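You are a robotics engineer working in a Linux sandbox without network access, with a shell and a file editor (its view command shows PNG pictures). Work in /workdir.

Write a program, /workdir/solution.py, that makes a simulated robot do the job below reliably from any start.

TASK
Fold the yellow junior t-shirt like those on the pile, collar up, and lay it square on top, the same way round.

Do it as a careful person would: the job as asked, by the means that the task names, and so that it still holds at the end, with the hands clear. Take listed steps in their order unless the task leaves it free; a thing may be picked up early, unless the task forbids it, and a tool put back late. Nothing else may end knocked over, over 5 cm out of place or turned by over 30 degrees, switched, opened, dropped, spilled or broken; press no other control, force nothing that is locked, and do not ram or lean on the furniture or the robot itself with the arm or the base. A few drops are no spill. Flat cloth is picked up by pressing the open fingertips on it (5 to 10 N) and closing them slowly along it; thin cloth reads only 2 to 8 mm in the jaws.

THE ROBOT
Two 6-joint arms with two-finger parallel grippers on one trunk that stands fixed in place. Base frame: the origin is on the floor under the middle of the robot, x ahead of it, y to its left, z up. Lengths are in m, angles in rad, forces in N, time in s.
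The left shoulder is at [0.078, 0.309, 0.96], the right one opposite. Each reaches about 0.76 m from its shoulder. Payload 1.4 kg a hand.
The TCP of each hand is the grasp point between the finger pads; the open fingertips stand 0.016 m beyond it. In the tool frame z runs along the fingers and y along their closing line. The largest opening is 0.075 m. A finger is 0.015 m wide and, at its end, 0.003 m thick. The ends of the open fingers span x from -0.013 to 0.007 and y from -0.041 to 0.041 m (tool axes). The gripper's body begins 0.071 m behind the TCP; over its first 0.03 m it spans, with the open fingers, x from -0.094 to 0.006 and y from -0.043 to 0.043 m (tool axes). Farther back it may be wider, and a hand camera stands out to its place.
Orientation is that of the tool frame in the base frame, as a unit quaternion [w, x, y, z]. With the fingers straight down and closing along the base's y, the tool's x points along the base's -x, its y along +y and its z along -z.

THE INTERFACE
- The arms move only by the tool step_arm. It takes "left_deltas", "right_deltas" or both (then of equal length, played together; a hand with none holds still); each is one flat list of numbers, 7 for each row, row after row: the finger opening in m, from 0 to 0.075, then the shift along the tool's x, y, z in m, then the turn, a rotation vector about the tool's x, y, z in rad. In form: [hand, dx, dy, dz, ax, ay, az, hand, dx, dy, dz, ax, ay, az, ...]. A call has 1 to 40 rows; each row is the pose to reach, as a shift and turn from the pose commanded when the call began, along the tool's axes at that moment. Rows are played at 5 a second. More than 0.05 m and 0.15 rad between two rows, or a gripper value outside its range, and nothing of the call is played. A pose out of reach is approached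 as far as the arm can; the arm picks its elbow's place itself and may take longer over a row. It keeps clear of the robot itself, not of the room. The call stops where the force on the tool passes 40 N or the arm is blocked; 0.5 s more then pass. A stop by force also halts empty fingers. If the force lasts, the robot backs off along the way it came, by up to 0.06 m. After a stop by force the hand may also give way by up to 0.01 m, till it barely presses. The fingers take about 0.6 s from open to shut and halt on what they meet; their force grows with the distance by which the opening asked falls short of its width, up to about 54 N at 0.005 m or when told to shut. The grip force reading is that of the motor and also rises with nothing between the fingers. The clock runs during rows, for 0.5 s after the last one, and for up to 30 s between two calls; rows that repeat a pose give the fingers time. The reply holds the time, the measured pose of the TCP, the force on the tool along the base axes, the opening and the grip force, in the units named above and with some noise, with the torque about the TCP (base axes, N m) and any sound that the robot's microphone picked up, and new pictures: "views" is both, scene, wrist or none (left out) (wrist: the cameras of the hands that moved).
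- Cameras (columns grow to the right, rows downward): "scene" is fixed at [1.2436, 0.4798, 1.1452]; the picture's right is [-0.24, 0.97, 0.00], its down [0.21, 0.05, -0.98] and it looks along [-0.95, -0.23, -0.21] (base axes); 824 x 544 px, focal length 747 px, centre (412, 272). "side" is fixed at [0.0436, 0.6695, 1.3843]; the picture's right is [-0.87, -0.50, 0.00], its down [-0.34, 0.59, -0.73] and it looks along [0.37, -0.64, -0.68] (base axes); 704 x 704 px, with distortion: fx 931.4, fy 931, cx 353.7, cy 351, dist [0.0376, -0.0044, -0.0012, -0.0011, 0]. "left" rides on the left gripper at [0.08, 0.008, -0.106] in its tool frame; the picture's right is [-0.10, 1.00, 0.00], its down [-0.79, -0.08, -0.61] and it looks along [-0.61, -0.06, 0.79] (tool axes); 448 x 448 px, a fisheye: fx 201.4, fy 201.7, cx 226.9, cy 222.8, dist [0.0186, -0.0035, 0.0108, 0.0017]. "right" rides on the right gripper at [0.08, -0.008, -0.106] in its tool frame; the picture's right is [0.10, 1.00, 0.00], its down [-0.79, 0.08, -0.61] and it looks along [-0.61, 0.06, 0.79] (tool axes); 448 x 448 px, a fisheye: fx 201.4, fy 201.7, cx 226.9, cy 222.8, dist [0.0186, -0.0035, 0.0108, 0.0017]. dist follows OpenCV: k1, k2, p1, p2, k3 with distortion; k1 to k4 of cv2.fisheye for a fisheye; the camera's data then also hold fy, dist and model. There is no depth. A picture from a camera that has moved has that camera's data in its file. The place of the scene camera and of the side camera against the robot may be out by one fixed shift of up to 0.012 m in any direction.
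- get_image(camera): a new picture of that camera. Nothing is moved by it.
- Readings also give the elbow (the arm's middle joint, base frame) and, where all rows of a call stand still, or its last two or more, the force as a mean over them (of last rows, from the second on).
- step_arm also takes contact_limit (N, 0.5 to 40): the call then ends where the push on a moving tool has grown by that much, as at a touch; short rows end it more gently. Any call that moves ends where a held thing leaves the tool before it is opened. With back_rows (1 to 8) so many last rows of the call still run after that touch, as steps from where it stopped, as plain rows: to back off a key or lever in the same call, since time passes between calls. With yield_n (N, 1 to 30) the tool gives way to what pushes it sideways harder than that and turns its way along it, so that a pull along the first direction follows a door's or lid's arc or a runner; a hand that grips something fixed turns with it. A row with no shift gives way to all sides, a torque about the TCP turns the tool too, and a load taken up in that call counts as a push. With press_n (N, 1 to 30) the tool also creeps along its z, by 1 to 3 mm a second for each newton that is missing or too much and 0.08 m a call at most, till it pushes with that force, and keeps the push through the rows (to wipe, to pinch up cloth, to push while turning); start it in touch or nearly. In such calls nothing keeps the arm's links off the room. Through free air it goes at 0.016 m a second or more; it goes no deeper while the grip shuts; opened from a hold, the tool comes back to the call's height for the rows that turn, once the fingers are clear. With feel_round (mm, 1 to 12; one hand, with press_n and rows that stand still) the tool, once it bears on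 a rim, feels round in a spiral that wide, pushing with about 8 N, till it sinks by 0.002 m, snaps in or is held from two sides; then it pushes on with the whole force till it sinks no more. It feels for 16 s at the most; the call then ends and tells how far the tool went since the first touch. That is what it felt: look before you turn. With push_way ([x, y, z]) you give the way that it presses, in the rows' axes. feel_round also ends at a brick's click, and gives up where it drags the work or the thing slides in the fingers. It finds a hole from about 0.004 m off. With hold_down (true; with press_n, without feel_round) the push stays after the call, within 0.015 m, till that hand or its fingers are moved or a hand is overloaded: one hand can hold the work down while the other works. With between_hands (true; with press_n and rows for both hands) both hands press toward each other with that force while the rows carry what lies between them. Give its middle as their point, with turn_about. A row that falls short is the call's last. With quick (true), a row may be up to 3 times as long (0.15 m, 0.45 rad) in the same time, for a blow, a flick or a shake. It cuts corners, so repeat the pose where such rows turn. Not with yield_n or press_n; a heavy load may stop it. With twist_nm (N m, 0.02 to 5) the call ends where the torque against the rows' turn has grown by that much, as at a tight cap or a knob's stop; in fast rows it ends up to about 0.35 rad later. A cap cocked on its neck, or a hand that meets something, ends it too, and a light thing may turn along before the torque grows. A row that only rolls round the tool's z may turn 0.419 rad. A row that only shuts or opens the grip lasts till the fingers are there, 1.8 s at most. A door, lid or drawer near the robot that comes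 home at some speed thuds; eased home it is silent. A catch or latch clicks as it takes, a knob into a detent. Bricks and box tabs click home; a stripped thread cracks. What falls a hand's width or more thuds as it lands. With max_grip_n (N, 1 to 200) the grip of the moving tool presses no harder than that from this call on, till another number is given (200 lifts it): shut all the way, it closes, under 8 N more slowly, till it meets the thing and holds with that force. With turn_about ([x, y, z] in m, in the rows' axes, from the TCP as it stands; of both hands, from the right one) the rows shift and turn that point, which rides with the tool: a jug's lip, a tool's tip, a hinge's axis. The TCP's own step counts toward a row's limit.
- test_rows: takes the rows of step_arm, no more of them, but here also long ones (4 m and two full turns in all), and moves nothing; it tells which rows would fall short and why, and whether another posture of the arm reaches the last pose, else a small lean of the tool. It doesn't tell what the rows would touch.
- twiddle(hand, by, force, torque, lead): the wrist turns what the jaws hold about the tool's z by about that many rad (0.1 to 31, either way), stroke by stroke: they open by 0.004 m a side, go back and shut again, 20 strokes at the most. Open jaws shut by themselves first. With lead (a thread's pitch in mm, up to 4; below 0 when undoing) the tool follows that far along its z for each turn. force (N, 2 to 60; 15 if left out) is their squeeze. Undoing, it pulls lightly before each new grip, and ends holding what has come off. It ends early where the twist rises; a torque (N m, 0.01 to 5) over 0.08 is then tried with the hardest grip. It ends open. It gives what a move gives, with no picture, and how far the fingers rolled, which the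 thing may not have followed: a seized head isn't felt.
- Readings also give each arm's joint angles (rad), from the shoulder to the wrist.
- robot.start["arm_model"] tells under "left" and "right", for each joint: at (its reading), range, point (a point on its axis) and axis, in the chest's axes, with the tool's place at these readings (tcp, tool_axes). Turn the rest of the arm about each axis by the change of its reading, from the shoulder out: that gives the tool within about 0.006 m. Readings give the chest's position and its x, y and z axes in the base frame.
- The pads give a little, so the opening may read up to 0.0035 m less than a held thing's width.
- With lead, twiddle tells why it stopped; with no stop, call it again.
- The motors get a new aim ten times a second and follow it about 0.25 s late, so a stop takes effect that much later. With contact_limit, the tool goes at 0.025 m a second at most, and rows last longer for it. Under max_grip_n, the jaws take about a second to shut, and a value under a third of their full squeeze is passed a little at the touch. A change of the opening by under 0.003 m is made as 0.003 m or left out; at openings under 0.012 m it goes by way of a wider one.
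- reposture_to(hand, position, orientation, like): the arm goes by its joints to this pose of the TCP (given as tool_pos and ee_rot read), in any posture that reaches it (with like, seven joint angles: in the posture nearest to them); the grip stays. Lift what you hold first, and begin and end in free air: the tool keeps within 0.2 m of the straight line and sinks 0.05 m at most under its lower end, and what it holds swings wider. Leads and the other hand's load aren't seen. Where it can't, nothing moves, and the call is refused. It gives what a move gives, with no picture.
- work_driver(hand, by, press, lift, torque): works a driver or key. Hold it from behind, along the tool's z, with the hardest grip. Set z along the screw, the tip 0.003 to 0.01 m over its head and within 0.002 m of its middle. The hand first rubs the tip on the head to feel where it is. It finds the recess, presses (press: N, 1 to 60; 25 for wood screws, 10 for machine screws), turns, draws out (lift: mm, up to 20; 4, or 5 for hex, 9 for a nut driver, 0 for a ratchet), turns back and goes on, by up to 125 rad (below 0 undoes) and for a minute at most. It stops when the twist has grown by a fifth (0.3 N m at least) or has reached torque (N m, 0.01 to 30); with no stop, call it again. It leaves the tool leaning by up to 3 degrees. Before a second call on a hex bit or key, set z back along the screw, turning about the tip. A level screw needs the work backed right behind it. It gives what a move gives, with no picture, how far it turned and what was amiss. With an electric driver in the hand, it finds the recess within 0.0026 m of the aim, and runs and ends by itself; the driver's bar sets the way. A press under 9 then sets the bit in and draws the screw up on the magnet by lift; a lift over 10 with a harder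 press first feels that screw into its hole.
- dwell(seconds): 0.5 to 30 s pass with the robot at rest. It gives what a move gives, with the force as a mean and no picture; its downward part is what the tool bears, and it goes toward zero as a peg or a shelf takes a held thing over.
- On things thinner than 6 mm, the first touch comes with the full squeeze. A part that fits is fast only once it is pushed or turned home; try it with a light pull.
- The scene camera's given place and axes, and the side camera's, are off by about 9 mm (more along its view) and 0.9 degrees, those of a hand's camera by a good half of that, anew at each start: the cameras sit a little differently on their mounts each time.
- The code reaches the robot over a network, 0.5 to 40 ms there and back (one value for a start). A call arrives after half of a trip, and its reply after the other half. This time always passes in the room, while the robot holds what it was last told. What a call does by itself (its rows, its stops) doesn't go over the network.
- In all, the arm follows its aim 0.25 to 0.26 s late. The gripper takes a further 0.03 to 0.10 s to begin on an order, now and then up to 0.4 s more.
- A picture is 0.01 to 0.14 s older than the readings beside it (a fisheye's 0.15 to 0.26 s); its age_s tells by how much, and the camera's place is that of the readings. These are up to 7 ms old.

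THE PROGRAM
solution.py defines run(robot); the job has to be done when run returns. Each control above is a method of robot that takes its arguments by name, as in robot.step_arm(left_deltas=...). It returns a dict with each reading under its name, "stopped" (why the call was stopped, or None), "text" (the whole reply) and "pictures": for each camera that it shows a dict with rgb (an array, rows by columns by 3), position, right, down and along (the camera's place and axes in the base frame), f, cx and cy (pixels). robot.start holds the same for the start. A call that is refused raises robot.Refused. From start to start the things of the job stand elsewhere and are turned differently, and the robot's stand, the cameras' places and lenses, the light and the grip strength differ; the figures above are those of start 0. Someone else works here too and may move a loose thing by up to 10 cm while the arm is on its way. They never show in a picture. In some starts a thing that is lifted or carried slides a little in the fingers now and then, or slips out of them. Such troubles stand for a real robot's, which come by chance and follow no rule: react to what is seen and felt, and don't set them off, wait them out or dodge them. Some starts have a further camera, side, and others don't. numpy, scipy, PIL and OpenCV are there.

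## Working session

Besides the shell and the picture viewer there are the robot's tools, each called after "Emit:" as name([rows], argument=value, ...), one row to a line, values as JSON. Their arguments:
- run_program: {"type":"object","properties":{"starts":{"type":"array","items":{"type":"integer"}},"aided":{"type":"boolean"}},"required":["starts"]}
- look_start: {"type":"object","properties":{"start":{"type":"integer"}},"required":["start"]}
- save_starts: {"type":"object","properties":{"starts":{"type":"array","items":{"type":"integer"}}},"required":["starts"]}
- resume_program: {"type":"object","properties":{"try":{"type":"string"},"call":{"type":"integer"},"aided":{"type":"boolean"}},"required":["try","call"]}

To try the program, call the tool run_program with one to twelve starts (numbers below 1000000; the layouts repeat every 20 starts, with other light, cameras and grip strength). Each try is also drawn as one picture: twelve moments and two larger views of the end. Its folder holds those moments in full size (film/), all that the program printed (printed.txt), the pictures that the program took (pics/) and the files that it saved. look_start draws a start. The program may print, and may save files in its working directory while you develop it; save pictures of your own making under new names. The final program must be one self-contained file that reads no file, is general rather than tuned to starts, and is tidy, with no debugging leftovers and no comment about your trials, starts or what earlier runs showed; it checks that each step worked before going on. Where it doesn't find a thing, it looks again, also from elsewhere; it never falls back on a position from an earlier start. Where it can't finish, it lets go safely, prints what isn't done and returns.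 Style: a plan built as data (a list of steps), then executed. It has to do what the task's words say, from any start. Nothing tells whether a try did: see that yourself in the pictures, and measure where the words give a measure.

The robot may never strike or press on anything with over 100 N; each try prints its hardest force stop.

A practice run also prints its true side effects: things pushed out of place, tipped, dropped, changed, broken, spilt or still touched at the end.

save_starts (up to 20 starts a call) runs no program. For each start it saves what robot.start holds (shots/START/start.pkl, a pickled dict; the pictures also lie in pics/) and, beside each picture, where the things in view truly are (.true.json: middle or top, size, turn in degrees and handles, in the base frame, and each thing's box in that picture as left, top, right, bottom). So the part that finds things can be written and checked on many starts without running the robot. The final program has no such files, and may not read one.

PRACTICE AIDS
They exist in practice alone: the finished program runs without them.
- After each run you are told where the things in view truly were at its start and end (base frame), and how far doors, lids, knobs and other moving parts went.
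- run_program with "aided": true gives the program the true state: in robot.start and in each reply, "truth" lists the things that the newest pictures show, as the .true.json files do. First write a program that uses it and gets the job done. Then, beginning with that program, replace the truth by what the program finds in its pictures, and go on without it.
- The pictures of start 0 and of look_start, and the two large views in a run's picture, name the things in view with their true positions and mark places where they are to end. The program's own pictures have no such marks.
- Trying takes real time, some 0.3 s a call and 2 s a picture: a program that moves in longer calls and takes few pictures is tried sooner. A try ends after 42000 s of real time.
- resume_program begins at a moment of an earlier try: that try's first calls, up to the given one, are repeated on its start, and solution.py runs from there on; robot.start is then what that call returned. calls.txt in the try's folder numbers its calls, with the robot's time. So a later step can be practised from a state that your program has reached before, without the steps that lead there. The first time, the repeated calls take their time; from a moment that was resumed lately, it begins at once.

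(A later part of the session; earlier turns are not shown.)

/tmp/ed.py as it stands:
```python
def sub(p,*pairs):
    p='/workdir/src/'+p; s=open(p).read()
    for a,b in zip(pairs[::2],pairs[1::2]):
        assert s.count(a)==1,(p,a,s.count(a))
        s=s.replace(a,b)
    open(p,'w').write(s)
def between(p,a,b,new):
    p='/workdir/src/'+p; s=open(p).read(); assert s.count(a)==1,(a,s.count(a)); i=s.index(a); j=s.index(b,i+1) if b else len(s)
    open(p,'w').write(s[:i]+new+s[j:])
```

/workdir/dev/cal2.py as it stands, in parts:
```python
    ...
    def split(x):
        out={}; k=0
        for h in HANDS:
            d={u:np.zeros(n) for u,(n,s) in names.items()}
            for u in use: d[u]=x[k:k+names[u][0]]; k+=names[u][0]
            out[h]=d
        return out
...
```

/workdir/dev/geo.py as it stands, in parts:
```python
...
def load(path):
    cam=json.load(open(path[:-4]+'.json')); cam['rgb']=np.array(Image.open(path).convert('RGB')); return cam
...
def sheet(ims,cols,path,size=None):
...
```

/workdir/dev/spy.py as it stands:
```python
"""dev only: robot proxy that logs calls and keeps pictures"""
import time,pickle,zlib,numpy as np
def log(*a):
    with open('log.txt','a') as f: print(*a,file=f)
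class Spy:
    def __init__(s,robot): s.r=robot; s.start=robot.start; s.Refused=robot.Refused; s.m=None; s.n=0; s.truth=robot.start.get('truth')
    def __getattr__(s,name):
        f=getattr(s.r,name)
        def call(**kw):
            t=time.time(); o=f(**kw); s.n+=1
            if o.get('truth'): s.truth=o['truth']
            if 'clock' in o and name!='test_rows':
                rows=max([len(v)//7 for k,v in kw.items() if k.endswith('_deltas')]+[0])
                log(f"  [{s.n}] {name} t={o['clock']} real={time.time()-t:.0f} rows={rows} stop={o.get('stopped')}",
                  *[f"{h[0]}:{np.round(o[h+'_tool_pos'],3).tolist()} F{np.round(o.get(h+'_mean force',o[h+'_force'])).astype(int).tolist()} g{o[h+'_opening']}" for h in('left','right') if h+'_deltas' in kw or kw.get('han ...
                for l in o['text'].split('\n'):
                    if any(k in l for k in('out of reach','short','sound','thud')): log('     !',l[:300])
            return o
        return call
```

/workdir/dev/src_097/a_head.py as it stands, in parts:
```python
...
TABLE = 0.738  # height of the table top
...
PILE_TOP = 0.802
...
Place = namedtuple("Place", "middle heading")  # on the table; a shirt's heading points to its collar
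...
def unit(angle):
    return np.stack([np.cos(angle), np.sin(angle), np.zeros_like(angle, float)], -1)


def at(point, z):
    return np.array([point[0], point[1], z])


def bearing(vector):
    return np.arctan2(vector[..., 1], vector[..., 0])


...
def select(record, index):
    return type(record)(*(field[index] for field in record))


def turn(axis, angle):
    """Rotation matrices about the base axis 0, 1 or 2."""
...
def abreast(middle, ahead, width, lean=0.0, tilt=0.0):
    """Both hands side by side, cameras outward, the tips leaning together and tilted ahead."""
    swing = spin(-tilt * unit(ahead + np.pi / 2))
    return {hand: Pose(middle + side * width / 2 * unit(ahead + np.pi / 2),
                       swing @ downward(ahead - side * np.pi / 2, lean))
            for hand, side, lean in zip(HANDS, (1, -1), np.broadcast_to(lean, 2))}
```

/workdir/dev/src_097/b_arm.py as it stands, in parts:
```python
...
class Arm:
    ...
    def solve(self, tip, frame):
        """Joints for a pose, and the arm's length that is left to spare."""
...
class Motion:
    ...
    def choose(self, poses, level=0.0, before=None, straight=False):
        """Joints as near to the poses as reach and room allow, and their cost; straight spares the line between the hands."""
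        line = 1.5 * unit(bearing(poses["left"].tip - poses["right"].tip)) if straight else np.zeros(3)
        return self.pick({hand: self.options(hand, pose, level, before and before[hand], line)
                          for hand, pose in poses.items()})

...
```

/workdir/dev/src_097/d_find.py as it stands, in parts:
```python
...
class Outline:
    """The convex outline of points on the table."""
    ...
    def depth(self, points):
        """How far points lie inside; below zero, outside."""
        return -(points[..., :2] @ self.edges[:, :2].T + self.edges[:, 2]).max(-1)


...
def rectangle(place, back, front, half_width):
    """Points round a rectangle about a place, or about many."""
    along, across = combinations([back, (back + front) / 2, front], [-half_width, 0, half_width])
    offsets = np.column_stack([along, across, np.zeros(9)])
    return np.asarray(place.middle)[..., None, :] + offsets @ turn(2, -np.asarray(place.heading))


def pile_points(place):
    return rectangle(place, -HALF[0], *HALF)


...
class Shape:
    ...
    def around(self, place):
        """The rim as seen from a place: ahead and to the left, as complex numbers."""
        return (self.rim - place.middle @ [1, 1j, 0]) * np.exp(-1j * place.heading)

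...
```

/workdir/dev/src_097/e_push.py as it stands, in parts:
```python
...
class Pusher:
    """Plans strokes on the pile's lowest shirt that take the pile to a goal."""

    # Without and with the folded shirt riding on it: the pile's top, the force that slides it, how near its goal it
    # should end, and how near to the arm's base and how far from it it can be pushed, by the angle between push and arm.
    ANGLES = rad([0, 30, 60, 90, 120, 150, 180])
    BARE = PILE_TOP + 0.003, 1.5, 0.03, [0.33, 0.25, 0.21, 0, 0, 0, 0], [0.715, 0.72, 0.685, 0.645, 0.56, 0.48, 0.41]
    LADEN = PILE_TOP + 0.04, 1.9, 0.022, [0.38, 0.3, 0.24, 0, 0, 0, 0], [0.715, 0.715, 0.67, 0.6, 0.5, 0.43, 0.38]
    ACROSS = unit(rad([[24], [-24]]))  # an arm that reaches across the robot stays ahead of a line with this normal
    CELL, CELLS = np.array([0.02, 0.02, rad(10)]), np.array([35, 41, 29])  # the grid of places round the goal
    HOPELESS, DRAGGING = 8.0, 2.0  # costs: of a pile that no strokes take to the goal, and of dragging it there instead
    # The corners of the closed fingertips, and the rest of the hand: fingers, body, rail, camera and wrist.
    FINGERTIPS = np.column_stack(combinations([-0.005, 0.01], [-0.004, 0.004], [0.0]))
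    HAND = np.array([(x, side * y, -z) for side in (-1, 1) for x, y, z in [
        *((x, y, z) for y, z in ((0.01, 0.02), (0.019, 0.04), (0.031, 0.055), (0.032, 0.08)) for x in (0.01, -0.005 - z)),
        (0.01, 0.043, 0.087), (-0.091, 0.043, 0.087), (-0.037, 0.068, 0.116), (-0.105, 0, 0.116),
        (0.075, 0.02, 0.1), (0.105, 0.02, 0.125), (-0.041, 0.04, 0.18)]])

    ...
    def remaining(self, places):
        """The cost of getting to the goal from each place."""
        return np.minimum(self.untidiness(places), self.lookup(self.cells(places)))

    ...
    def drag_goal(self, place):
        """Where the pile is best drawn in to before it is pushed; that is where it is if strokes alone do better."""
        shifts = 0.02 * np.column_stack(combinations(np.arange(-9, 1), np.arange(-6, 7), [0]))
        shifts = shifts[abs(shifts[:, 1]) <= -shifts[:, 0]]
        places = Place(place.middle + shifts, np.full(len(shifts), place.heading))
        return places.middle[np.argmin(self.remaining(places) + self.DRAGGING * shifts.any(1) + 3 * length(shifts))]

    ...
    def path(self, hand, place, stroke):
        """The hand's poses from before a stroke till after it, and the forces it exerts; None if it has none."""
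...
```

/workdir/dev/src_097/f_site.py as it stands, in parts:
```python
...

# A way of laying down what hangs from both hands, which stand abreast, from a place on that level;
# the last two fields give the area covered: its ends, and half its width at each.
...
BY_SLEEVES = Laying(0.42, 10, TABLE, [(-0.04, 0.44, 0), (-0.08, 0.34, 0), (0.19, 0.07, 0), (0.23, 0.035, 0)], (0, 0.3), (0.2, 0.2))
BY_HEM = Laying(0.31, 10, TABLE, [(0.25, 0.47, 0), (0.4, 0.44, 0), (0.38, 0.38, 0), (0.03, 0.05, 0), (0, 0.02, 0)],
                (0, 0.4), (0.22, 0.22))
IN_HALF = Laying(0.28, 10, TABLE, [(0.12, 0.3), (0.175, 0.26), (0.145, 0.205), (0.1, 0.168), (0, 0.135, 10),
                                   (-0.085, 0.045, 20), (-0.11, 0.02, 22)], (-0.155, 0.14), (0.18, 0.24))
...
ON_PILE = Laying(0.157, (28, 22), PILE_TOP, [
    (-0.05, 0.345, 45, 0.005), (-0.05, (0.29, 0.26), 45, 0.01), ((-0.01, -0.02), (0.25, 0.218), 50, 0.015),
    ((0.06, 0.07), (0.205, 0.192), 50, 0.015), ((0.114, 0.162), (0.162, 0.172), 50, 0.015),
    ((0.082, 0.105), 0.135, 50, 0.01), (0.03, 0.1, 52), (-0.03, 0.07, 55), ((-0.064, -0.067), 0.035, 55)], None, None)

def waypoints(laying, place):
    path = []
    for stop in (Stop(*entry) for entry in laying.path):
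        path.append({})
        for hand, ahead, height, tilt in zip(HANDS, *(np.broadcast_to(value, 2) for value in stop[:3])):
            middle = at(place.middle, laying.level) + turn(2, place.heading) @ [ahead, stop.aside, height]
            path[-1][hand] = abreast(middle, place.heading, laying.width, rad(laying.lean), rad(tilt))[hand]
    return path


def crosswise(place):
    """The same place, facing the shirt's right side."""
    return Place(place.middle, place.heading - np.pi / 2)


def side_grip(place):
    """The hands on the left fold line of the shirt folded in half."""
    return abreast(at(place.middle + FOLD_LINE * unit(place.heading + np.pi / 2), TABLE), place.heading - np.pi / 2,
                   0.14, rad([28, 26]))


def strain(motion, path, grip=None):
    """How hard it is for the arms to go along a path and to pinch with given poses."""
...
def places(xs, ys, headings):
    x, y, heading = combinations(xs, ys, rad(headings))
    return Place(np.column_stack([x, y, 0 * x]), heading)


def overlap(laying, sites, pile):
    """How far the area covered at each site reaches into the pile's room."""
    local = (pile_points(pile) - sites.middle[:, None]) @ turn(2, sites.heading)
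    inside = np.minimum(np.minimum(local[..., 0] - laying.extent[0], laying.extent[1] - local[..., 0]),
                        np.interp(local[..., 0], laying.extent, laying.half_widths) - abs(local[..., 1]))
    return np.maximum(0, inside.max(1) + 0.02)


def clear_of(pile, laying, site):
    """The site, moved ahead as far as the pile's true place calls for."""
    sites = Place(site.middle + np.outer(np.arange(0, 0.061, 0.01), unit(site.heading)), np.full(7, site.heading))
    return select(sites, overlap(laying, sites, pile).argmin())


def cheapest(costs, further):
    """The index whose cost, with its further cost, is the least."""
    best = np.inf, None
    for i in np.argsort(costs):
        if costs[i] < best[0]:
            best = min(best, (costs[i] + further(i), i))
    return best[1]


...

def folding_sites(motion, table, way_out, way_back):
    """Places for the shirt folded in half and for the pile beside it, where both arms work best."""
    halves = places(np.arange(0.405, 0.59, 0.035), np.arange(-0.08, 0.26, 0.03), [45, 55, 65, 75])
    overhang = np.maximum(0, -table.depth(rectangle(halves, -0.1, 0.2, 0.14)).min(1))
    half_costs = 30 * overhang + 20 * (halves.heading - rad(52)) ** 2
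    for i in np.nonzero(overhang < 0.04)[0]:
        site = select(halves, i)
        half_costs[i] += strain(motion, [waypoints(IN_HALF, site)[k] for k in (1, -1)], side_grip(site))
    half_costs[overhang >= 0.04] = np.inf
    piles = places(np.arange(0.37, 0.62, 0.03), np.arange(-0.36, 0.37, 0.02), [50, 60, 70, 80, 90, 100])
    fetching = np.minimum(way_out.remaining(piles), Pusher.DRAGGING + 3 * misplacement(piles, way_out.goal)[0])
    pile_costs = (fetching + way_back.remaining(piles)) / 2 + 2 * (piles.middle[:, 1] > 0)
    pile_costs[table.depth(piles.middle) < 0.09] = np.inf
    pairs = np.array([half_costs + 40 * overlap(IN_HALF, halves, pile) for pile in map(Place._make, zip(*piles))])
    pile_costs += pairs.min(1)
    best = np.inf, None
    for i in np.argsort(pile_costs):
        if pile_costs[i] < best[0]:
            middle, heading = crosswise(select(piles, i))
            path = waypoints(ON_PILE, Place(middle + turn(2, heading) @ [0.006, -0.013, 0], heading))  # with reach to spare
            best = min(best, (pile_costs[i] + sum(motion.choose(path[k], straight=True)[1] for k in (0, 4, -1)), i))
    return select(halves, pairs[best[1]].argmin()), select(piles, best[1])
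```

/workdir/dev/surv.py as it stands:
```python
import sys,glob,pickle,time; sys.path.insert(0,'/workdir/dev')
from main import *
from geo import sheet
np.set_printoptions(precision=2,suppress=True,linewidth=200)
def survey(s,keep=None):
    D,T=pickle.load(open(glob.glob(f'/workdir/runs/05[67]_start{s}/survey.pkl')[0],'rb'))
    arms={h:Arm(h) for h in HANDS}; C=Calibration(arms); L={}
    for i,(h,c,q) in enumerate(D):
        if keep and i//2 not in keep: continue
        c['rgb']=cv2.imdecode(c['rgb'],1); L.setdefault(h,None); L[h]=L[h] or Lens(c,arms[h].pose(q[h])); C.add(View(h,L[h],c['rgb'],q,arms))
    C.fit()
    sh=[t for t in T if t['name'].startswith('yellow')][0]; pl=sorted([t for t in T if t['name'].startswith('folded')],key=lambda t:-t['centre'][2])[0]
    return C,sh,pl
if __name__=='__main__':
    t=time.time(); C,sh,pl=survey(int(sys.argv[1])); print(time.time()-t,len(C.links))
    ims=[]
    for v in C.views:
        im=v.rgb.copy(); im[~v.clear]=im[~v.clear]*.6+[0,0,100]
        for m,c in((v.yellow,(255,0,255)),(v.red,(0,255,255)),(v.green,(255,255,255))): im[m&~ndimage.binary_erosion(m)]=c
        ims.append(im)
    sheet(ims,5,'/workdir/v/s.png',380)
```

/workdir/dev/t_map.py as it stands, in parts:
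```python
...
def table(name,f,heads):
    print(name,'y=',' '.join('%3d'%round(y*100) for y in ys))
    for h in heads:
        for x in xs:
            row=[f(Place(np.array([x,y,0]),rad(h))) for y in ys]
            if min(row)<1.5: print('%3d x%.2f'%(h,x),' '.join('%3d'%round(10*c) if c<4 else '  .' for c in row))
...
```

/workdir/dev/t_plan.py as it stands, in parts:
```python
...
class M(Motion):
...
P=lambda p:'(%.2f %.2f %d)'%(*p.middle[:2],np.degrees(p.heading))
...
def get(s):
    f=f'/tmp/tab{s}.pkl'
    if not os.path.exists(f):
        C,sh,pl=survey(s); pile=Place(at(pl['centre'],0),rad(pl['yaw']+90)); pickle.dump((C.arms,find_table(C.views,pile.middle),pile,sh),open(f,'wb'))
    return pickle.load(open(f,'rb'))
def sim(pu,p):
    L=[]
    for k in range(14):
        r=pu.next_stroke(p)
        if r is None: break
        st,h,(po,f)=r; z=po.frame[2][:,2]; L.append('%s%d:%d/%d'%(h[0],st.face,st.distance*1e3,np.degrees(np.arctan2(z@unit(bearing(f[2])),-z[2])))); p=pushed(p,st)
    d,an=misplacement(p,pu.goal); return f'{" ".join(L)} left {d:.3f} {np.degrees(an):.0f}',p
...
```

View /workdir/v/s.png

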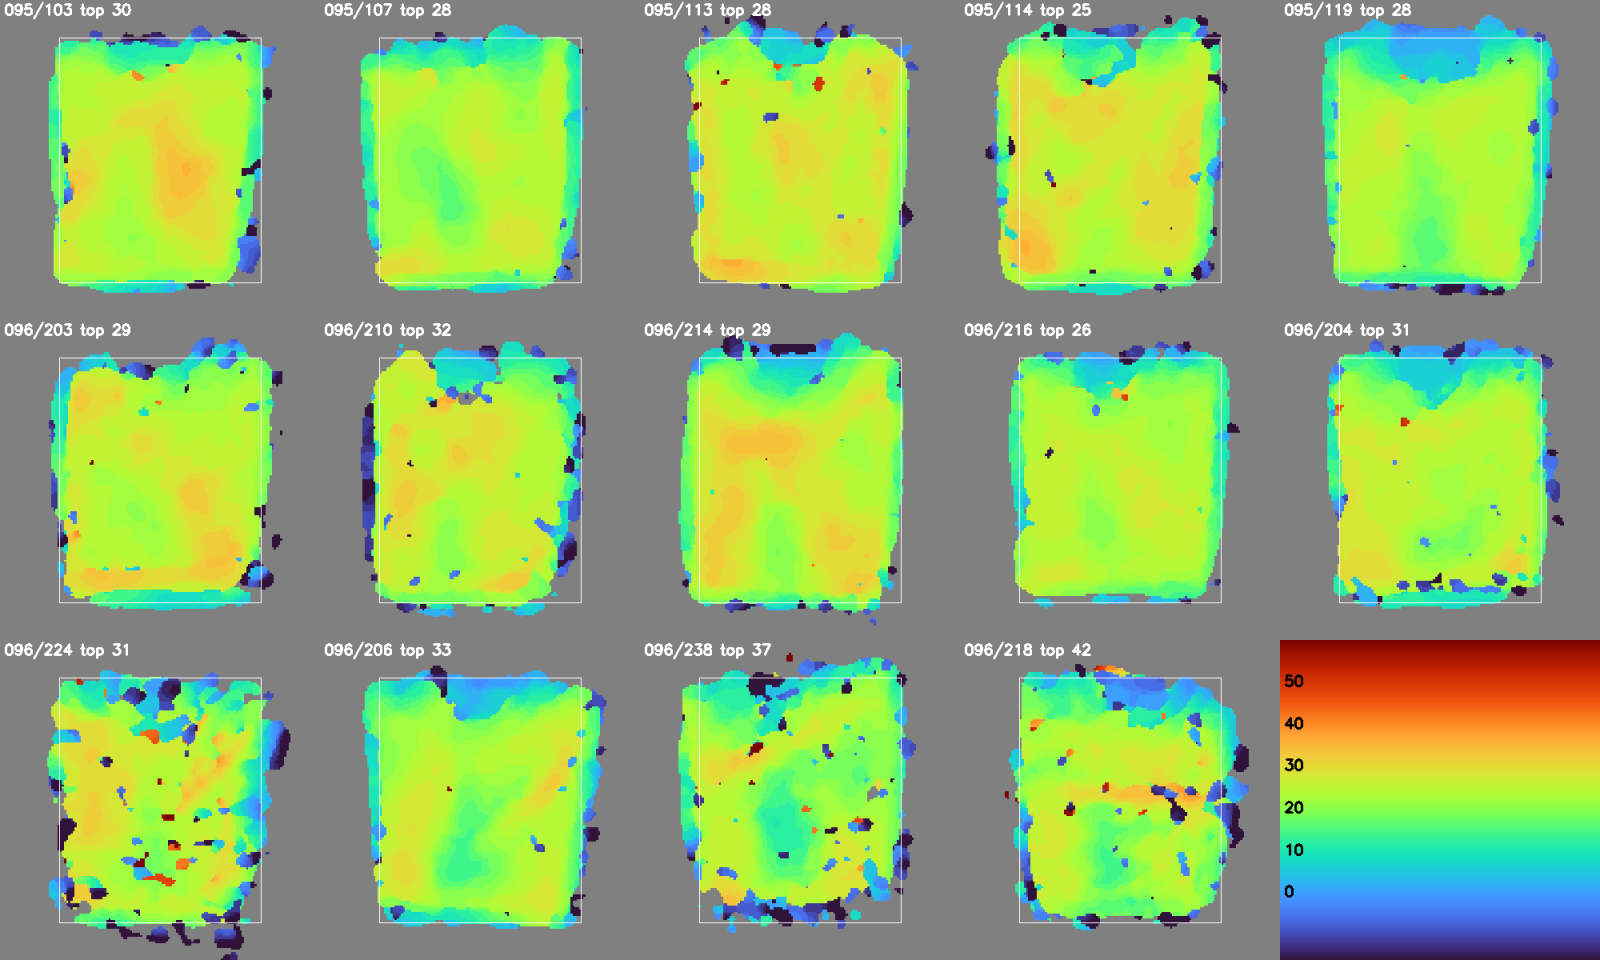

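```bash
cd /workdir/dev; cat > t_z.py <<'E'
from t_plan import *
np.set_printoptions(precision=3,suppress=True,linewidth=200)
def corners(T):
    E=T.edges[np.argsort(bearing(T.edges[:,:2]))]; return np.array([np.linalg.solve([a[:2],b[:2]],[-a[2],-b[2]]) for a,b in zip(E,np.roll(E,1,0))])
if __name__=='__main__':
  for s in map(int,sys.argv[1:]):
    arms,T,pile,sh=get(s); print(s,P(pile),'heap',sh['centre'][:2],'cuffs',np.array(sh['own_corners'])[2:,:2].tolist(),'table',corners(T).round(2).tolist(),'depth pile %.2f heap %.2f'%(T.depth(pile.middle),T.depth(np.array(sh['centre']))))
E
python3 t_z.py 0 4 6 18 1 2 3 5 7 8 9 10 11 12 13 14 15 16 17 19
```

```text
0 (0.54 0.17 55) heap [0.365, 0.343] cuffs [[0.456, 0.342], [0.277, 0.381]] table [[-0.19, 0.67], [0.7, -0.27], [1.25, 0.24], [0.36, 1.19]] depth pile 0.19 heap 0.18
4 (0.69 -0.09 50) heap [0.45, 0.074] cuffs [[0.532, 0.033], [0.387, 0.146]] table [[-0.11, 0.41], [0.78, -0.5], [1.33, 0.03], [0.44, 0.94]] depth pile 0.22 heap 0.16
6 (0.69 0.01 31) heap [0.441, 0.092] cuffs [[0.513, 0.035], [0.395, 0.176]] table [[-0.09, 0.42], [0.78, -0.51], [1.32, 0.0], [0.45, 0.93]] depth pile 0.29 heap 0.16
18 (0.64 -0.13 71) heap [0.371, 0.094] cuffs [[0.452, 0.052], [0.31, 0.168]] table [[-0.16, 0.43], [0.72, -0.51], [1.26, 0.0], [0.38, 0.94]] depth pile 0.20 heap 0.15
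1 (0.47 -0.47 7) heap [0.387, -0.19] cuffs [[0.403, -0.28], [0.408, -0.097]] table [[0.17, 0.44], [0.17, -0.84], [0.92, -0.84], [0.92, 0.44]] depth pile 0.30 heap 0.22
2 (0.44 -0.32 -24) heap [0.389, 0.029] cuffs [[0.436, -0.049], [0.376, 0.124]] table [[0.2, -0.69], [0.96, -0.7], [0.97, 0.58], [0.21, 0.58]] depth pile 0.23 heap 0.19
3 (0.51 -0.53 -12) heap [0.59, -0.16] cuffs [[0.648, -0.231], [0.563, -0.068]] table [[0.31, -0.83], [1.06, -0.83], [1.06, 0.44], [0.31, 0.44]] depth pile 0.20 heap 0.28
5 (0.47 -0.35 12) heap [0.426, -0.106] cuffs [[0.464, -0.189], [0.423, -0.01]] table [[0.26, -0.74], [1.02, -0.74], [1.02, 0.53], [0.26, 0.53]] depth pile 0.21 heap 0.16
7 (0.56 -0.33 -13) heap [0.558, 0.028] cuffs [[0.632, -0.026], [0.509, 0.11]] table [[0.31, -0.65], [1.07, -0.65], [1.07, 0.64], [0.31, 0.64]] depth pile 0.25 heap 0.25
8 (0.55 -0.47 -25) heap [0.572, -0.162] cuffs [[0.602, -0.248], [0.578, -0.066]] table [[0.3, -0.82], [1.05, -0.83], [1.07, 0.43], [0.31, 0.44]] depth pile 0.25 heap 0.27
9 (0.39 -0.27 13) heap [0.399, -0.022] cuffs [[0.471, -0.079], [0.352, 0.061]] table [[0.17, -0.7], [0.92, -0.7], [0.92, 0.67], [0.17, 0.67]] depth pile 0.22 heap 0.23
10 (0.43 -0.31 -2) heap [0.37, -0.038] cuffs [[0.405, -0.123], [0.371, 0.057]] table [[0.21, 0.53], [0.23, -0.74], [0.99, -0.72], [0.97, 0.55]] depth pile 0.21 heap 0.15
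11 (0.54 -0.44 31) heap [0.518, -0.159] cuffs [[0.573, -0.231], [0.493, -0.066]] table [[0.25, -0.79], [1.01, -0.79], [1.01, 0.49], [0.25, 0.49]] depth pile 0.29 heap 0.26
12 (0.48 -0.48 4) heap [0.428, -0.197] cuffs [[0.482, -0.271], [0.405, -0.105]] table [[0.26, -0.88], [1.02, -0.88], [1.02, 0.39], [0.26, 0.39]] depth pile 0.22 heap 0.17
13 (0.50 -0.15 -14) heap [0.534, 0.145] cuffs [[0.55, 0.055], [0.555, 0.238]] table [[0.31, -0.53], [1.05, -0.53], [1.05, 0.74], [0.31, 0.74]] depth pile 0.19 heap 0.22
14 (0.29 -0.42 13) heap [0.286, -0.206] cuffs [[0.34, -0.281], [0.265, -0.113]] table [[0.17, 0.44], [0.17, -0.84], [0.87, -0.84], [0.87, 0.44]] depth pile 0.12 heap 0.12
15 (0.39 -0.39 32) heap [0.314, -0.119] cuffs [[0.37, -0.191], [0.289, -0.026]] table [[0.2, 0.49], [0.21, -0.79], [0.94, -0.78], [0.93, 0.49]] depth pile 0.18 heap 0.11
16 (0.48 -0.34 -4) heap [0.409, -0.032] cuffs [[0.47, -0.1], [0.378, 0.058]] table [[0.17, -0.69], [0.93, -0.69], [0.93, 0.6], [0.17, 0.6]] depth pile 0.31 heap 0.24
17 (0.47 -0.22 14) heap [0.344, -0.024] cuffs [[0.375, -0.11], [0.349, 0.071]] table [[0.17, -0.69], [0.92, -0.69], [0.92, 0.59], [0.17, 0.59]] depth pile 0.30 heap 0.17
19 (0.45 -0.47 -28) heap [0.517, -0.099] cuffs [[0.53, -0.19], [0.541, -0.007]] table [[0.26, -0.78], [1.02, -0.78], [1.02, 0.48], [0.26, 0.48]] depth pile 0.19 heap 0.26
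```

```bash
cd /workdir/dev; cat > t_z2.py <<'E'
from t_z import *
def sp(m,table,laying,borne,grip,hs):
    sites = places(np.arange(0.25, 0.59, 0.03), np.arange(-0.24, 0.45, 0.04), hs)
    over=30 * np.maximum(0, -table.depth(rectangle(sites, borne, grip + 0.15, 0.19)).min(1)); R=[]
    for i in np.nonzero((over<1.2)&(table.depth(sites.middle)<.2))[0]:
        site=select(sites,i); path=waypoints(laying,site)
        R.append((over[i]+strain(m,[path[1],path[-1]],abreast(at(site.middle + grip * unit(site.heading), TABLE), site.heading, 0.28, rad(10))),over[i],site))
    return sorted(R,key=lambda r:r[0])
def halves(m,table):
    H=places(np.arange(0.405, 0.66, 0.03), np.arange(-0.14, 0.3, 0.03), [25,35,45,55,65,75]); o=np.maximum(0, -table.depth(rectangle(H, -0.1, 0.2, 0.14)).min(1)); R=[]
    for i in np.nonzero((o<.04)&(table.depth(H.middle)<.25))[0]:
        site=select(H,i); R.append((30*o[i]+strain(m, [waypoints(IN_HALF, site)[k] for k in (1, -1)], side_grip(site)),30*o[i],site))
    return sorted(R,key=lambda r:r[0])
def pil(m,table):
    B=places(np.arange(0.34, 0.7, 0.03), np.arange(-0.3, 0.42, 0.04), [70,80,90,100,110,120,130]); R=[]
    for i in np.nonzero((table.depth(B.middle)>.09)&(table.depth(B.middle)<.25))[0]:
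        middle, heading = crosswise(select(B, i)); path = waypoints(ON_PILE, Place(middle + turn(2, heading) @ [0.006, -0.013, 0], heading))
        R.append((sum(m.choose(path[k], straight=True)[1] for k in (0, 4, -1)),0,select(B,i)))
    return sorted(R,key=lambda r:r[0])
def show(name,R):
    best={}
    for c,o,s in R: best.setdefault(round(s.middle[1]/.08),(c,o,s))
    print(name,' '.join('%s %.1f/%.1f;'%(P(s),c,o) for k,(c,o,s) in sorted(best.items()) if c<12))
if __name__=='__main__':
  for s in map(int,sys.argv[1:]):
    arms,T,pile,sh=get(s); m=M(arms); hs=np.arange(-15,61,15)
    show('S1',sp(m,T,BY_SLEEVES,-.02,.02,hs)); show('S2',sp(m,T,BY_HEM,.08,.19,hs)); show('A',halves(m,T)); show('B',pil(m,T))
E
time python3 t_z2.py 0 6
```

```text
S1 (0.43 0.00 45) 3.9/1.0; (0.46 0.08 14) 2.0/1.2; (0.43 0.16 14) 1.0/0.2; (0.40 0.24 0) 0.8/0.3; (0.34 0.32 0) 0.6/0.0; (0.37 0.36 0) 1.4/0.0; (0.28 0.44 0) 7.8/0.0;
S2 (0.34 0.08 14) 11.6/1.2; (0.34 0.16 0) 2.9/1.1; (0.28 0.24 0) 1.5/0.8; (0.31 0.32 -14) 0.8/0.0; (0.28 0.36 -14) 1.1/0.0; (0.25 0.44 -14) 4.6/0.0;
A (0.59 -0.05 45) 5.8/1.0; (0.53 0.04 45) 1.3/0.5; (0.50 0.07 55) 1.3/1.2; (0.44 0.16 55) 2.7/0.6; (0.44 0.22 35) 10.4/0.0;
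B (0.64 -0.06 90) 0.3/0.0; (0.55 0.02 70) 0.0/0.0; (0.52 0.06 70) 0.0/0.0; (0.46 0.14 90) 0.0/0.0; (0.40 0.22 90) 0.1/0.0; (0.40 0.30 100) 0.4/0.0; (0.37 0.38 90) 6.5/0.0;
S1 (0.49 -0.16 29) 2.3/1.0; (0.46 -0.08 29) 0.9/0.0; (0.46 0.00 14) 0.7/0.0; (0.43 0.08 0) 0.3/0.0; (0.40 0.12 0) 0.2/0.0; (0.37 0.20 -14) 0.1/0.0; (0.31 0.28 0) 3.4/0.0;
S2 (0.40 -0.24 45) 8.5/0.6; (0.34 -0.16 45) 0.8/0.2; (0.31 -0.12 45) 0.7/0.1; (0.28 -0.04 29) 0.6/0.2; (0.28 0.08 14) 0.3/0.0; (0.28 0.16 0) 0.1/0.0; (0.31 0.20 -14) 0.1/0.0; (0.28 0.28 -14) 0.2/0.0;
A (0.53 -0.14 45) 2.1/1.1; (0.50 -0.05 45) 0.1/0.0; (0.50 0.01 55) 0.1/0.0; (0.47 0.07 75) 0.1/0.0; (0.44 0.13 65) 0.4/0.0; (0.44 0.22 35) 11.4/0.0;
B (0.64 -0.22 110) 4.3/0.0; (0.58 -0.14 100) 0.1/0.0; (0.49 -0.06 110) 0.0/0.0; (0.43 0.02 110) 0.0/0.0; (0.43 0.06 110) 0.0/0.0; (0.46 0.14 90) 0.0/0.0; (0.40 0.22 90) 0.1/0.0;
real	0m28.626s
user	0m28.497s
sys	0m0.250s
```

```bash
cd /workdir/dev; cat > t_fp.py <<'E'
from devrun import *
from geo import sheet
import re
ims=[np.full((600,600,3),255,'u1') for _ in range(3)]
for im in ims:
    for k in range(0,601,50): cv2.line(im,(k,0),(k,600),(200,200,200) if k!=300 else (0,0,0)); cv2.line(im,(0,k),(600,k),(200,200,200) if k!=300 else (0,0,0))
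rng=np.random.default_rng(0)
def draw(im,pts,c): cv2.polylines(im,[np.c_[300-pts.imag*1e3,300-pts.real*1e3].astype('i4')],True,c,1)
for d in sorted(glob.glob('/workdir/runs/09[56]_start*')):
    if not glob.glob(d+'/ck_laid*'): continue
    c=rng.integers(0,200,3).tolist()
    F=sorted(glob.glob(d+'/ck_print_*.pkl'),key=os.path.getmtime); job=pickle.load(open(F[-1],'rb'))[0]
    draw(ims[2],job.shirt.around(clear_of(job.pile,IN_HALF,job.half_site)),c)
    F=sorted(glob.glob(d+'/ck_hang*.pkl'),key=os.path.getmtime)
    for k,tag,back in((0,'hem',0),(1,'print',-2)):
        f=sorted(glob.glob(d+f'/ck_{tag}_*.pkl'),key=os.path.getmtime)[back]; job=pickle.load(open(f,'rb'))[0]
        draw(ims[k],job.shirt.around(Place(job.middle,job.heading)),c)
sheet(ims,3,'/workdir/v/s.png',500)
E
rm -f ../v/s.png; python3 t_fp.py
```

```text
(no output)
```

View /workdir/v/s.png

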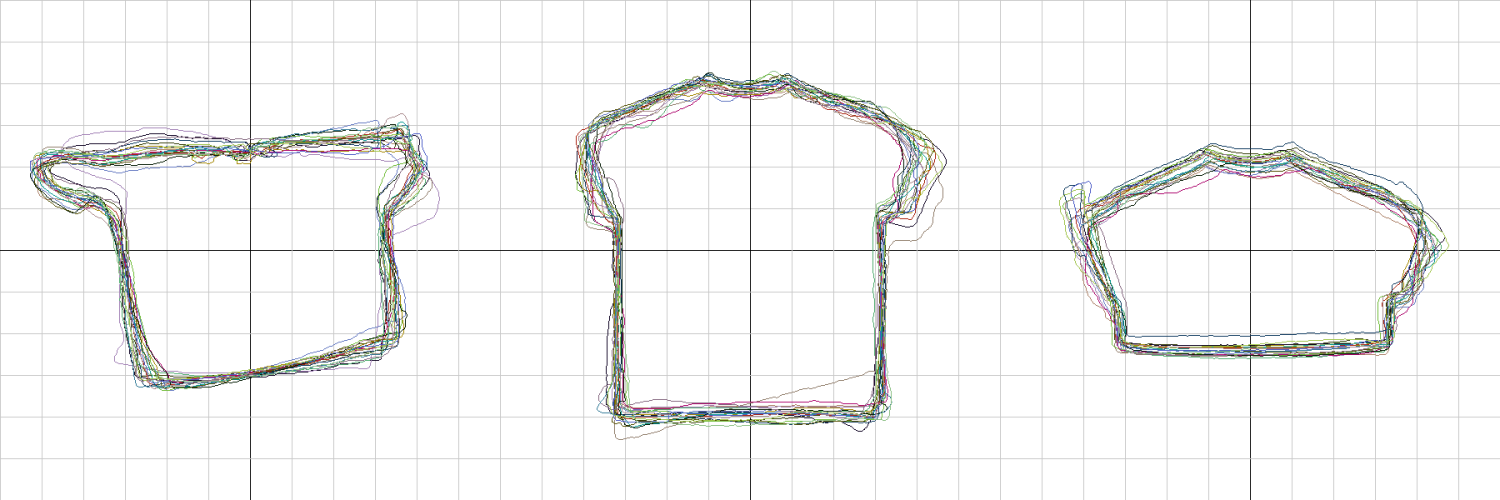

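```bash
cd /workdir/dev; cat > /tmp/e1.py <<'E'
from ed import *
between('f_site.py',"# A way of laying down","def waypoints",'''# A way of laying down what hangs from both hands, which stand abreast, from a place on that level. The room that it
# takes is given as half widths at distances ahead; the cloth needs the table from so far ahead, and is next taken so far ahead.
Laying = namedtuple("Laying", "width lean level path distances half_widths borne grip", defaults=[None] * 4)
# A stop on its path. Distance ahead, height and the fingers' forward tilt are for both hands, or for the left and the right.
Stop = namedtuple("Stop", "ahead height tilt aside", defaults=(0, 0))

BY_SLEEVES = Laying(0.42, 10, TABLE, [(-0.04, 0.44), (-0.08, 0.34), (0.19, 0.07), (0.23, 0.035)],
                    (0, 0.3), (0.2, 0.2), -0.02, 0.02)
BY_HEM = Laying(0.31, 10, TABLE, [(0.25, 0.47), (0.4, 0.44), (0.38, 0.38), (0.03, 0.05), (0, 0.02)],
                (0, 0.4), (0.22, 0.22), 0.08, 0.19)
IN_HALF = Laying(0.28, 10, TABLE, [(0.12, 0.3), (0.175, 0.26), (0.145, 0.205), (0.1, 0.168), (0, 0.135, 10),
                                   (-0.085, 0.045, 20), (-0.11, 0.02, 22)], (-0.155, 0.05, 0.14), (0.18, 0.22, 0.11))
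BY_SIDE = Laying(0.148, (28, 23), TABLE, [(-0.09, 0.05), (-0.02, 0.2), (0.02, 0.39)])
ON_PILE = Laying(0.157, (28, 22), PILE_TOP, [
    (-0.05, 0.345, 45, 0.005), (-0.05, (0.29, 0.26), 45, 0.01), ((-0.01, -0.02), (0.25, 0.218), 50, 0.015),
    ((0.06, 0.07), (0.205, 0.192), 50, 0.015), ((0.114, 0.162), (0.162, 0.172), 50, 0.015),
    ((0.082, 0.105), 0.135, 50, 0.01), (0.03, 0.1, 52), (-0.03, 0.07, 55), ((-0.064, -0.067), 0.035, 55)])


''')
between('f_site.py',"def overlap(","def clear_of",'''def overlap(laying, site, pile, margin=0.02):
    """How far the room that a laying takes at a site reaches into the pile's; either may be many places."""
    ahead, aside, _ = np.moveaxis((pile_points(pile) - site.middle[..., None, :]) @ turn(2, site.heading), -1, 0)
    inside = np.min([ahead - laying.distances[0], laying.distances[-1] - ahead,
                     np.interp(ahead, laying.distances, laying.half_widths) - abs(aside)], 0)
    return np.maximum(0, inside.max(-1) + margin)


''')
between('f_site.py',"def cheapest(","def folding_sites",'''def cheapest(choices, costs, further):
    """The choice whose cost, with its further cost, is the least, and that sum."""
    total, best = np.inf, 0
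    for i in np.argsort(costs):
        if costs[i] < total:
            total, best = min((total, best), (costs[i] + further(select(choices, i)), i))
    return select(choices, best), total


def spreading_site(motion, table, piles, laying):
    """Where the shirt's near end is best laid, and the cost of that."""
    sites = places(np.arange(0.28, 0.56, 0.03), np.arange(-0.2, 0.33, 0.04), np.arange(-15, 61, 15))
    costs = 30 * np.maximum(0, -table.depth(rectangle(sites, laying.borne, laying.grip + 0.15, 0.19)).min(1))
    costs += sum(40 * overlap(laying, sites, pile) for pile in piles)
    costs += 3 * abs(sites.middle[:, 0] + laying.grip - 0.36) + 4 * (sites.middle[:, 1] - 0.08) ** 2 + 0.6 * sites.heading ** 2

    def effort(site):
        path = waypoints(laying, site)
        return strain(motion, [path[1], path[-1]],
                      abreast(at(site.middle + laying.grip * unit(site.heading), TABLE), site.heading, 0.28, rad(10)))

    return cheapest(sites, costs, effort)


''')
between('f_site.py',"    pairs = np.array([half_costs",None,'''    pile_costs += [(half_costs + 40 * overlap(IN_HALF, halves, pile)).min() for pile in map(Place._make, zip(*piles))]

    def effort(pile):
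        middle, heading = crosswise(pile)
        path = waypoints(ON_PILE, Place(middle + turn(2, heading) @ [0.006, -0.013, 0], heading))  # with reach to spare
        return sum(motion.choose(path[k], straight=True)[1] for k in (0, 4, -1))

    pile, _ = cheapest(piles, pile_costs, effort)
    return select(halves, (half_costs + 40 * overlap(IN_HALF, halves, pile)).argmin()), pile


def waiting_site(pushers, layings):
    """The place clear of these layings, each with its site, that the pile gets to and from most easily."""
    piles = places(np.arange(0.3, 0.7, 0.02), np.arange(-0.66, 0.67, 0.02), np.arange(-30, 181, 15))
    costs = sum(pusher.remaining(piles) for pusher in pushers) + sum(40 * overlap(*laying, piles, 0.05) for laying in layings)
    return select(piles, costs.argmin())
''')
sub('e_push.py',"np.array([35, 41, 29])","np.array([35, 51, 29])")
E
python3 /tmp/e1.py; python3 build.py; cat > t_w.py <<'E'
from t_plan import *
def plan(arms,T,pile,sh,tag,detail=False):
    m=M(arms); t=time.time()
    pu=Pusher(arms,T,pile,Pusher.LADEN); po=Pusher(arms,T,pile,Pusher.BARE,outward=True); A,B=folding_sites(m,T,po,pu)
    S1,c1=spreading_site(m,T,[pile],BY_SLEEVES); S2,c2=spreading_site(m,T,[pile,B],BY_HEM)
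    F1,f1=spreading_site(m,T,[],BY_SLEEVES); F2,f2=spreading_site(m,T,[],BY_HEM)
    ca=strain(m,[waypoints(IN_HALF,A)[k] for k in (1,-1)],side_grip(A))
    print(f'{tag} pile {P(pile)} S1 {P(S1)} {c1:.1f}/{f1:.1f} S2 {P(S2)} {c2:.1f}/{f2:.1f} A {P(A)} {ca:.1f} ov {overlap(IN_HALF,A,B):.3f} B {P(B)} {time.time()-t:.0f}s',flush=True)
    if c1+c2>f1+f2+3 or detail:
        heap=Outline(np.array(sh['corners'])); a=Pusher(arms,T,pile,Pusher.BARE,heap,outward=True); b=Pusher(arms,T,B,Pusher.BARE)
        W=waiting_site([a,b],[(BY_SLEEVES,F1),(BY_HEM,F2),(IN_HALF,A)]); print('    free',P(F1),P(F2),'W',P(W),[float(q.remaining(select(W,None))[0]) for q in(a,b)],[float(overlap(*l,W,0)) for l in[(BY_SLEEVES,F1),(BY_HEM,F2),(IN_HALF,A)]])
        o,p=sim(Pusher(arms,T,W,Pusher.BARE,heap),pile); print('    to W',o)
        b=Pusher(arms,T,B,Pusher.BARE,Outline(rectangle(A,-.12,.08,.19))); print('    drag',b.drag_goal(p)); o,p=sim(b,p); print('    to B',o); print('    back',sim(pu,p)[0])
if __name__=='__main__':
  for s in sys.argv[1:]:
    n,*d=s.split(':'); arms,T,pile,sh=get(int(n))
    if d:
        v=np.array([*eval(d[0]),0]); T.edges[:,2]-=T.edges[:,:2]@v[:2]; pile=pile._replace(middle=pile.middle+v); sh['corners']=np.array(sh['corners'])+v
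    plan(arms,T,pile,sh,s)
E
time python3 t_w.py 0 4 6 18 13 17 9 10 14 3
```

```text
0 pile (0.54 0.17 55) S1 (0.34 0.32 0) 6.2/0.8 S2 (0.31 -0.20 29) 11.1/1.5 A (0.55 0.01 45) 0.3 ov 0.002 B (0.40 0.32 90) 16s
    free (0.34 0.32 0) (0.31 0.32 -14) W (0.34 0.66 29) [1.8817798859621588, 1.3537027095472711] [0.0, 0.0, 0.0]
    to W l0:51/7 r1:73/14 l1:95/14 l1:95/14 l1:95/8 l1:95/8 l1:95/7 left 0.008 2
    drag [0.34 0.65 0.  ]
    to B l3:73/13 l3:95/7 l3:95/8 l3:28/8 l1:28/13 l2:84/7 left 0.009 1
    back l2:39/13 l0:51/13 l3:95/13 l3:95/13 left 0.016 1
4 pile (0.69 -0.09 50) S1 (0.34 0.20 -14) 0.2/0.2 S2 (0.28 0.32 -14) 0.9/0.4 A (0.44 0.13 65) 0.3 ov 0.005 B (0.61 -0.18 100) 8s
6 pile (0.69 0.01 31) S1 (0.34 0.32 0) 0.9/0.3 S2 (0.28 0.32 -14) 2.4/0.5 A (0.41 0.16 65) 0.9 ov 0.000 B (0.58 -0.16 100) 10s
18 pile (0.64 -0.13 71) S1 (0.34 0.24 0) 0.4/0.1 S2 (0.28 0.24 0) 1.6/0.4 A (0.44 0.13 65) 0.3 ov 0.005 B (0.61 -0.18 100) 10s
13 pile (0.50 -0.15 -14) S1 (0.37 0.20 0) 0.4/0.2 S2 (0.28 0.28 -14) 1.0/0.4 A (0.48 0.07 55) 0.2 ov 0.000 B (0.43 -0.26 70) 9s
17 pile (0.47 -0.22 14) S1 (0.34 0.20 -14) 0.2/0.1 S2 (0.28 0.16 0) 0.5/0.4 A (0.51 0.04 55) 0.1 ov 0.000 B (0.40 -0.28 90) 13s
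9 pile (0.39 -0.27 13) S1 (0.34 0.16 -14) 0.1/0.1 S2 (0.28 0.12 0) 0.4/0.4 A (0.48 0.04 55) 0.1 ov 0.000 B (0.43 -0.28 70) 12s
10 pile (0.43 -0.31 -2) S1 (0.34 0.16 -14) 0.1/0.1 S2 (0.28 0.12 0) 0.4/0.4 A (0.48 0.04 55) 0.1 ov 0.000 B (0.43 -0.28 70) 12s
14 pile (0.29 -0.42 13) S1 (0.34 0.16 -14) 0.1/0.1 S2 (0.28 0.12 0) 0.4/0.4 A (0.51 0.04 55) 0.1 ov 0.000 B (0.40 -0.28 80) 10s
3 pile (0.51 -0.53 -12) S1 (0.37 0.04 0) 0.2/0.2 S2 (0.28 0.12 0) 0.5/0.4 A (0.51 0.01 55) 0.1 ov 0.000 B (0.43 -0.30 59) 8s
real	2m12.114s
user	2m10.809s
sys	0m1.428s
```

```bash
cd /workdir/dev; time python3 t_w.py 0:.02,-.06 0:.04,-.12 0:.06,-.18 0:0,.04 0:-.05,-.03 6:-.03,.08 6:-.06,.18 4:0,.1
```

```text
0:.02,-.06 pile (0.56 0.11 55) S1 (0.34 0.28 0) 5.0/0.5 S2 (0.34 -0.20 29) 11.2/0.9 A (0.55 -0.02 45) 0.2 ov 0.000 B (0.40 0.30 100) 13s
    free (0.34 0.28 0) (0.31 0.28 -14) W (0.36 0.60 29) [2.0147488520518926, 1.1716507314977866] [0.0, 0.0, 0.0]
    to W l0:51/8 r1:95/13 l1:95/13 l1:73/13 l1:95/14 l1:95/7 l1:95/7 left 0.015 1
    drag [0.36 0.59 0.  ]
    to B l3:73/7 l3:95/7 l3:62/7 l2:95/14 left 0.015 3
    back l2:84/13 l2:95/14 l3:84/34 left 0.005 1
0:.04,-.12 pile (0.58 0.05 55) S1 (0.34 0.28 0) 4.2/0.5 S2 (0.31 -0.20 29) 12.5/0.6 A (0.55 -0.02 55) 0.1 ov 0.000 B (0.40 0.28 100) 14s
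    free (0.34 0.28 0) (0.28 0.20 0) W (0.32 0.54 14) [2.738262880721551, 1.4787548297461155] [0.004458399762188148, 0.0, 0.0]
    to W l0:39/8 r1:28/13 r1:95/7 l1:95/14 l1:28/7 l1:95/13 l1:95/13 l1:84/7 l1:39/7 l1:62/7 l3:28/7 left 0.016 1
    drag [0.34 0.54 0.  ]
    to B l3:95/7 l3:95/7 l0:18/13 l2:95/7 l2:18/8 left 0.012 0
    back l2:95/13 l2:73/21 l2:62/13 l3:95/34 left 0.002 1
0:.06,-.18 pile (0.60 -0.01 55) S1 (0.34 0.32 0) 2.3/0.3 S2 (0.28 0.28 -14) 11.0/0.5 A (0.55 -0.02 55) 0.1 ov 0.000 B (0.40 0.28 100) 12s
    free (0.34 0.24 -14) (0.28 0.16 0) W (0.30 0.48 29) [3.1155768819223124, 2.4171787966905103] [0.0, 0.0, 0.0]
    to W l0:51/8 r1:18/13 r1:39/14 r1:95/13 r1:51/13 l1:95/13 l1:84/13 l1:95/14 l1:84/7 l1:73/14 l2:95/7 l1:39/7 left 0.003 1
    drag [0.3  0.48 0.  ]
    to B l1:18/7 l3:84/7 l1:95/7 l1:62/13 l3:95/7 l3:62/7 l3:95/8 r0:28/34 l2:84/7 left 0.001 3
    back l2:84/13 l2:95/20 l2:95/13 r3:95/14 left 0.007 2
0:0,.04 pile (0.54 0.21 55) S1 (0.43 0.20 14) 7.1/1.2 S2 (0.34 -0.20 14) 10.8/2.2 A (0.51 0.07 45) 1.2 ov 0.087 B (0.40 0.30 100) 16s
    free (0.37 0.32 0) (0.31 0.32 -14) W (0.36 0.66 29) [1.9049182889186105, 1.311265950916828] [0.0, 0.0, 0.0]
    to W l0:51/8 r1:73/14 l1:95/7 l1:95/13 l1:95/14 l1:84/13 l1:73/7 left 0.004 1
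    drag [0.36 0.66 0.  ]
    to B l3:84/14 l3:84/7 l3:73/7 l1:51/8 l2:73/7 l2:84/7 left 0.013 0
    back l0:73/13 l3:73/14 l3:84/14 l3:62/13 left 0.009 1
0:-.05,-.03 pile (0.49 0.14 55) S1 (0.55 0.00 0) 4.5/0.4 S2 (0.34 -0.20 14) 10.5/0.6 A (0.55 -0.02 55) 0.1 ov 0.000 B (0.40 0.28 100) 13s
    free (0.37 0.20 0) (0.28 0.20 0) W (0.38 0.62 119) [1.4185874287525135, 0.9874524844838147] [0.0, 0.0, 0.0]
    to W l0:95/7 l0:95/7 l0:95/7 l0:73/7 l0:95/7 l0:73/7 left 0.001 2
    drag [0.38 0.62 0.  ]
    to B l2:95/7 l2:95/7 l2:95/7 l2:62/7 left 0.001 0
    back l2:84/14 l2:84/13 r3:18/35 l0:28/13 left 0.005 2
6:-.03,.08 pile (0.66 0.09 31) S1 (0.34 0.28 0) 2.7/0.4 S2 (0.31 -0.20 29) 8.6/0.7 A (0.55 -0.02 55) 0.1 ov 0.000 B (0.40 0.28 100) 12s
    free (0.34 0.24 0) (0.28 0.28 -14) W (0.34 0.58 29) [4.65744599205326, 1.2082285462167273] [0.0, 0.0, 0.0]
    to W  left 0.585 1
    drag [0.48 0.21 0.  ]
    to B  left 0.322 69
    back  left 0.000 0
6:-.06,.18 pile (0.63 0.19 31) S1 (0.34 0.32 0) 5.4/0.6 S2 (0.28 -0.20 29) 8.7/1.0 A (0.55 -0.02 45) 0.3 ov 0.000 B (0.40 0.30 100) 13s
    free (0.34 0.28 0) (0.31 0.28 -14) W (0.34 0.64 29) [2.379225257225178, 1.3216356707474592] [0.0, 0.0, 0.0]
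    to W l3:18/7 r1:51/13 l3:62/14 l3:18/14 r1:18/14 l3:18/7 r1:73/13 l1:95/13 l1:73/14 l1:84/13 l1:95/13 l1:84/13 l1:95/7 left 0.002 3
    drag [0.34 0.64 0.  ]
    to B l3:84/8 l3:95/7 l3:95/7 l1:28/8 l2:95/7 left 0.018 1
    back l2:73/14 l2:73/13 l3:84/21 l0:39/13 l3:84/34 left 0.010 0
4:0,.1 pile (0.69 0.01 50) S1 (0.34 0.32 0) 0.8/0.4 S2 (0.28 0.28 -14) 9.7/0.9 A (0.55 -0.02 45) 0.2 ov 0.000 B (0.40 0.30 100) 11s
    free (0.37 0.24 0) (0.28 0.28 -14) W (0.36 0.64 14) [8.0, 1.3254302571608576] [0.0, 0.0, 0.0]
    to W  left 0.711 35
    drag [0.51 0.13 0.  ]
    to B  left 0.409 50
    back  left 0.000 0
real	4m38.961s
user	4m36.762s
sys	0m2.352s
```

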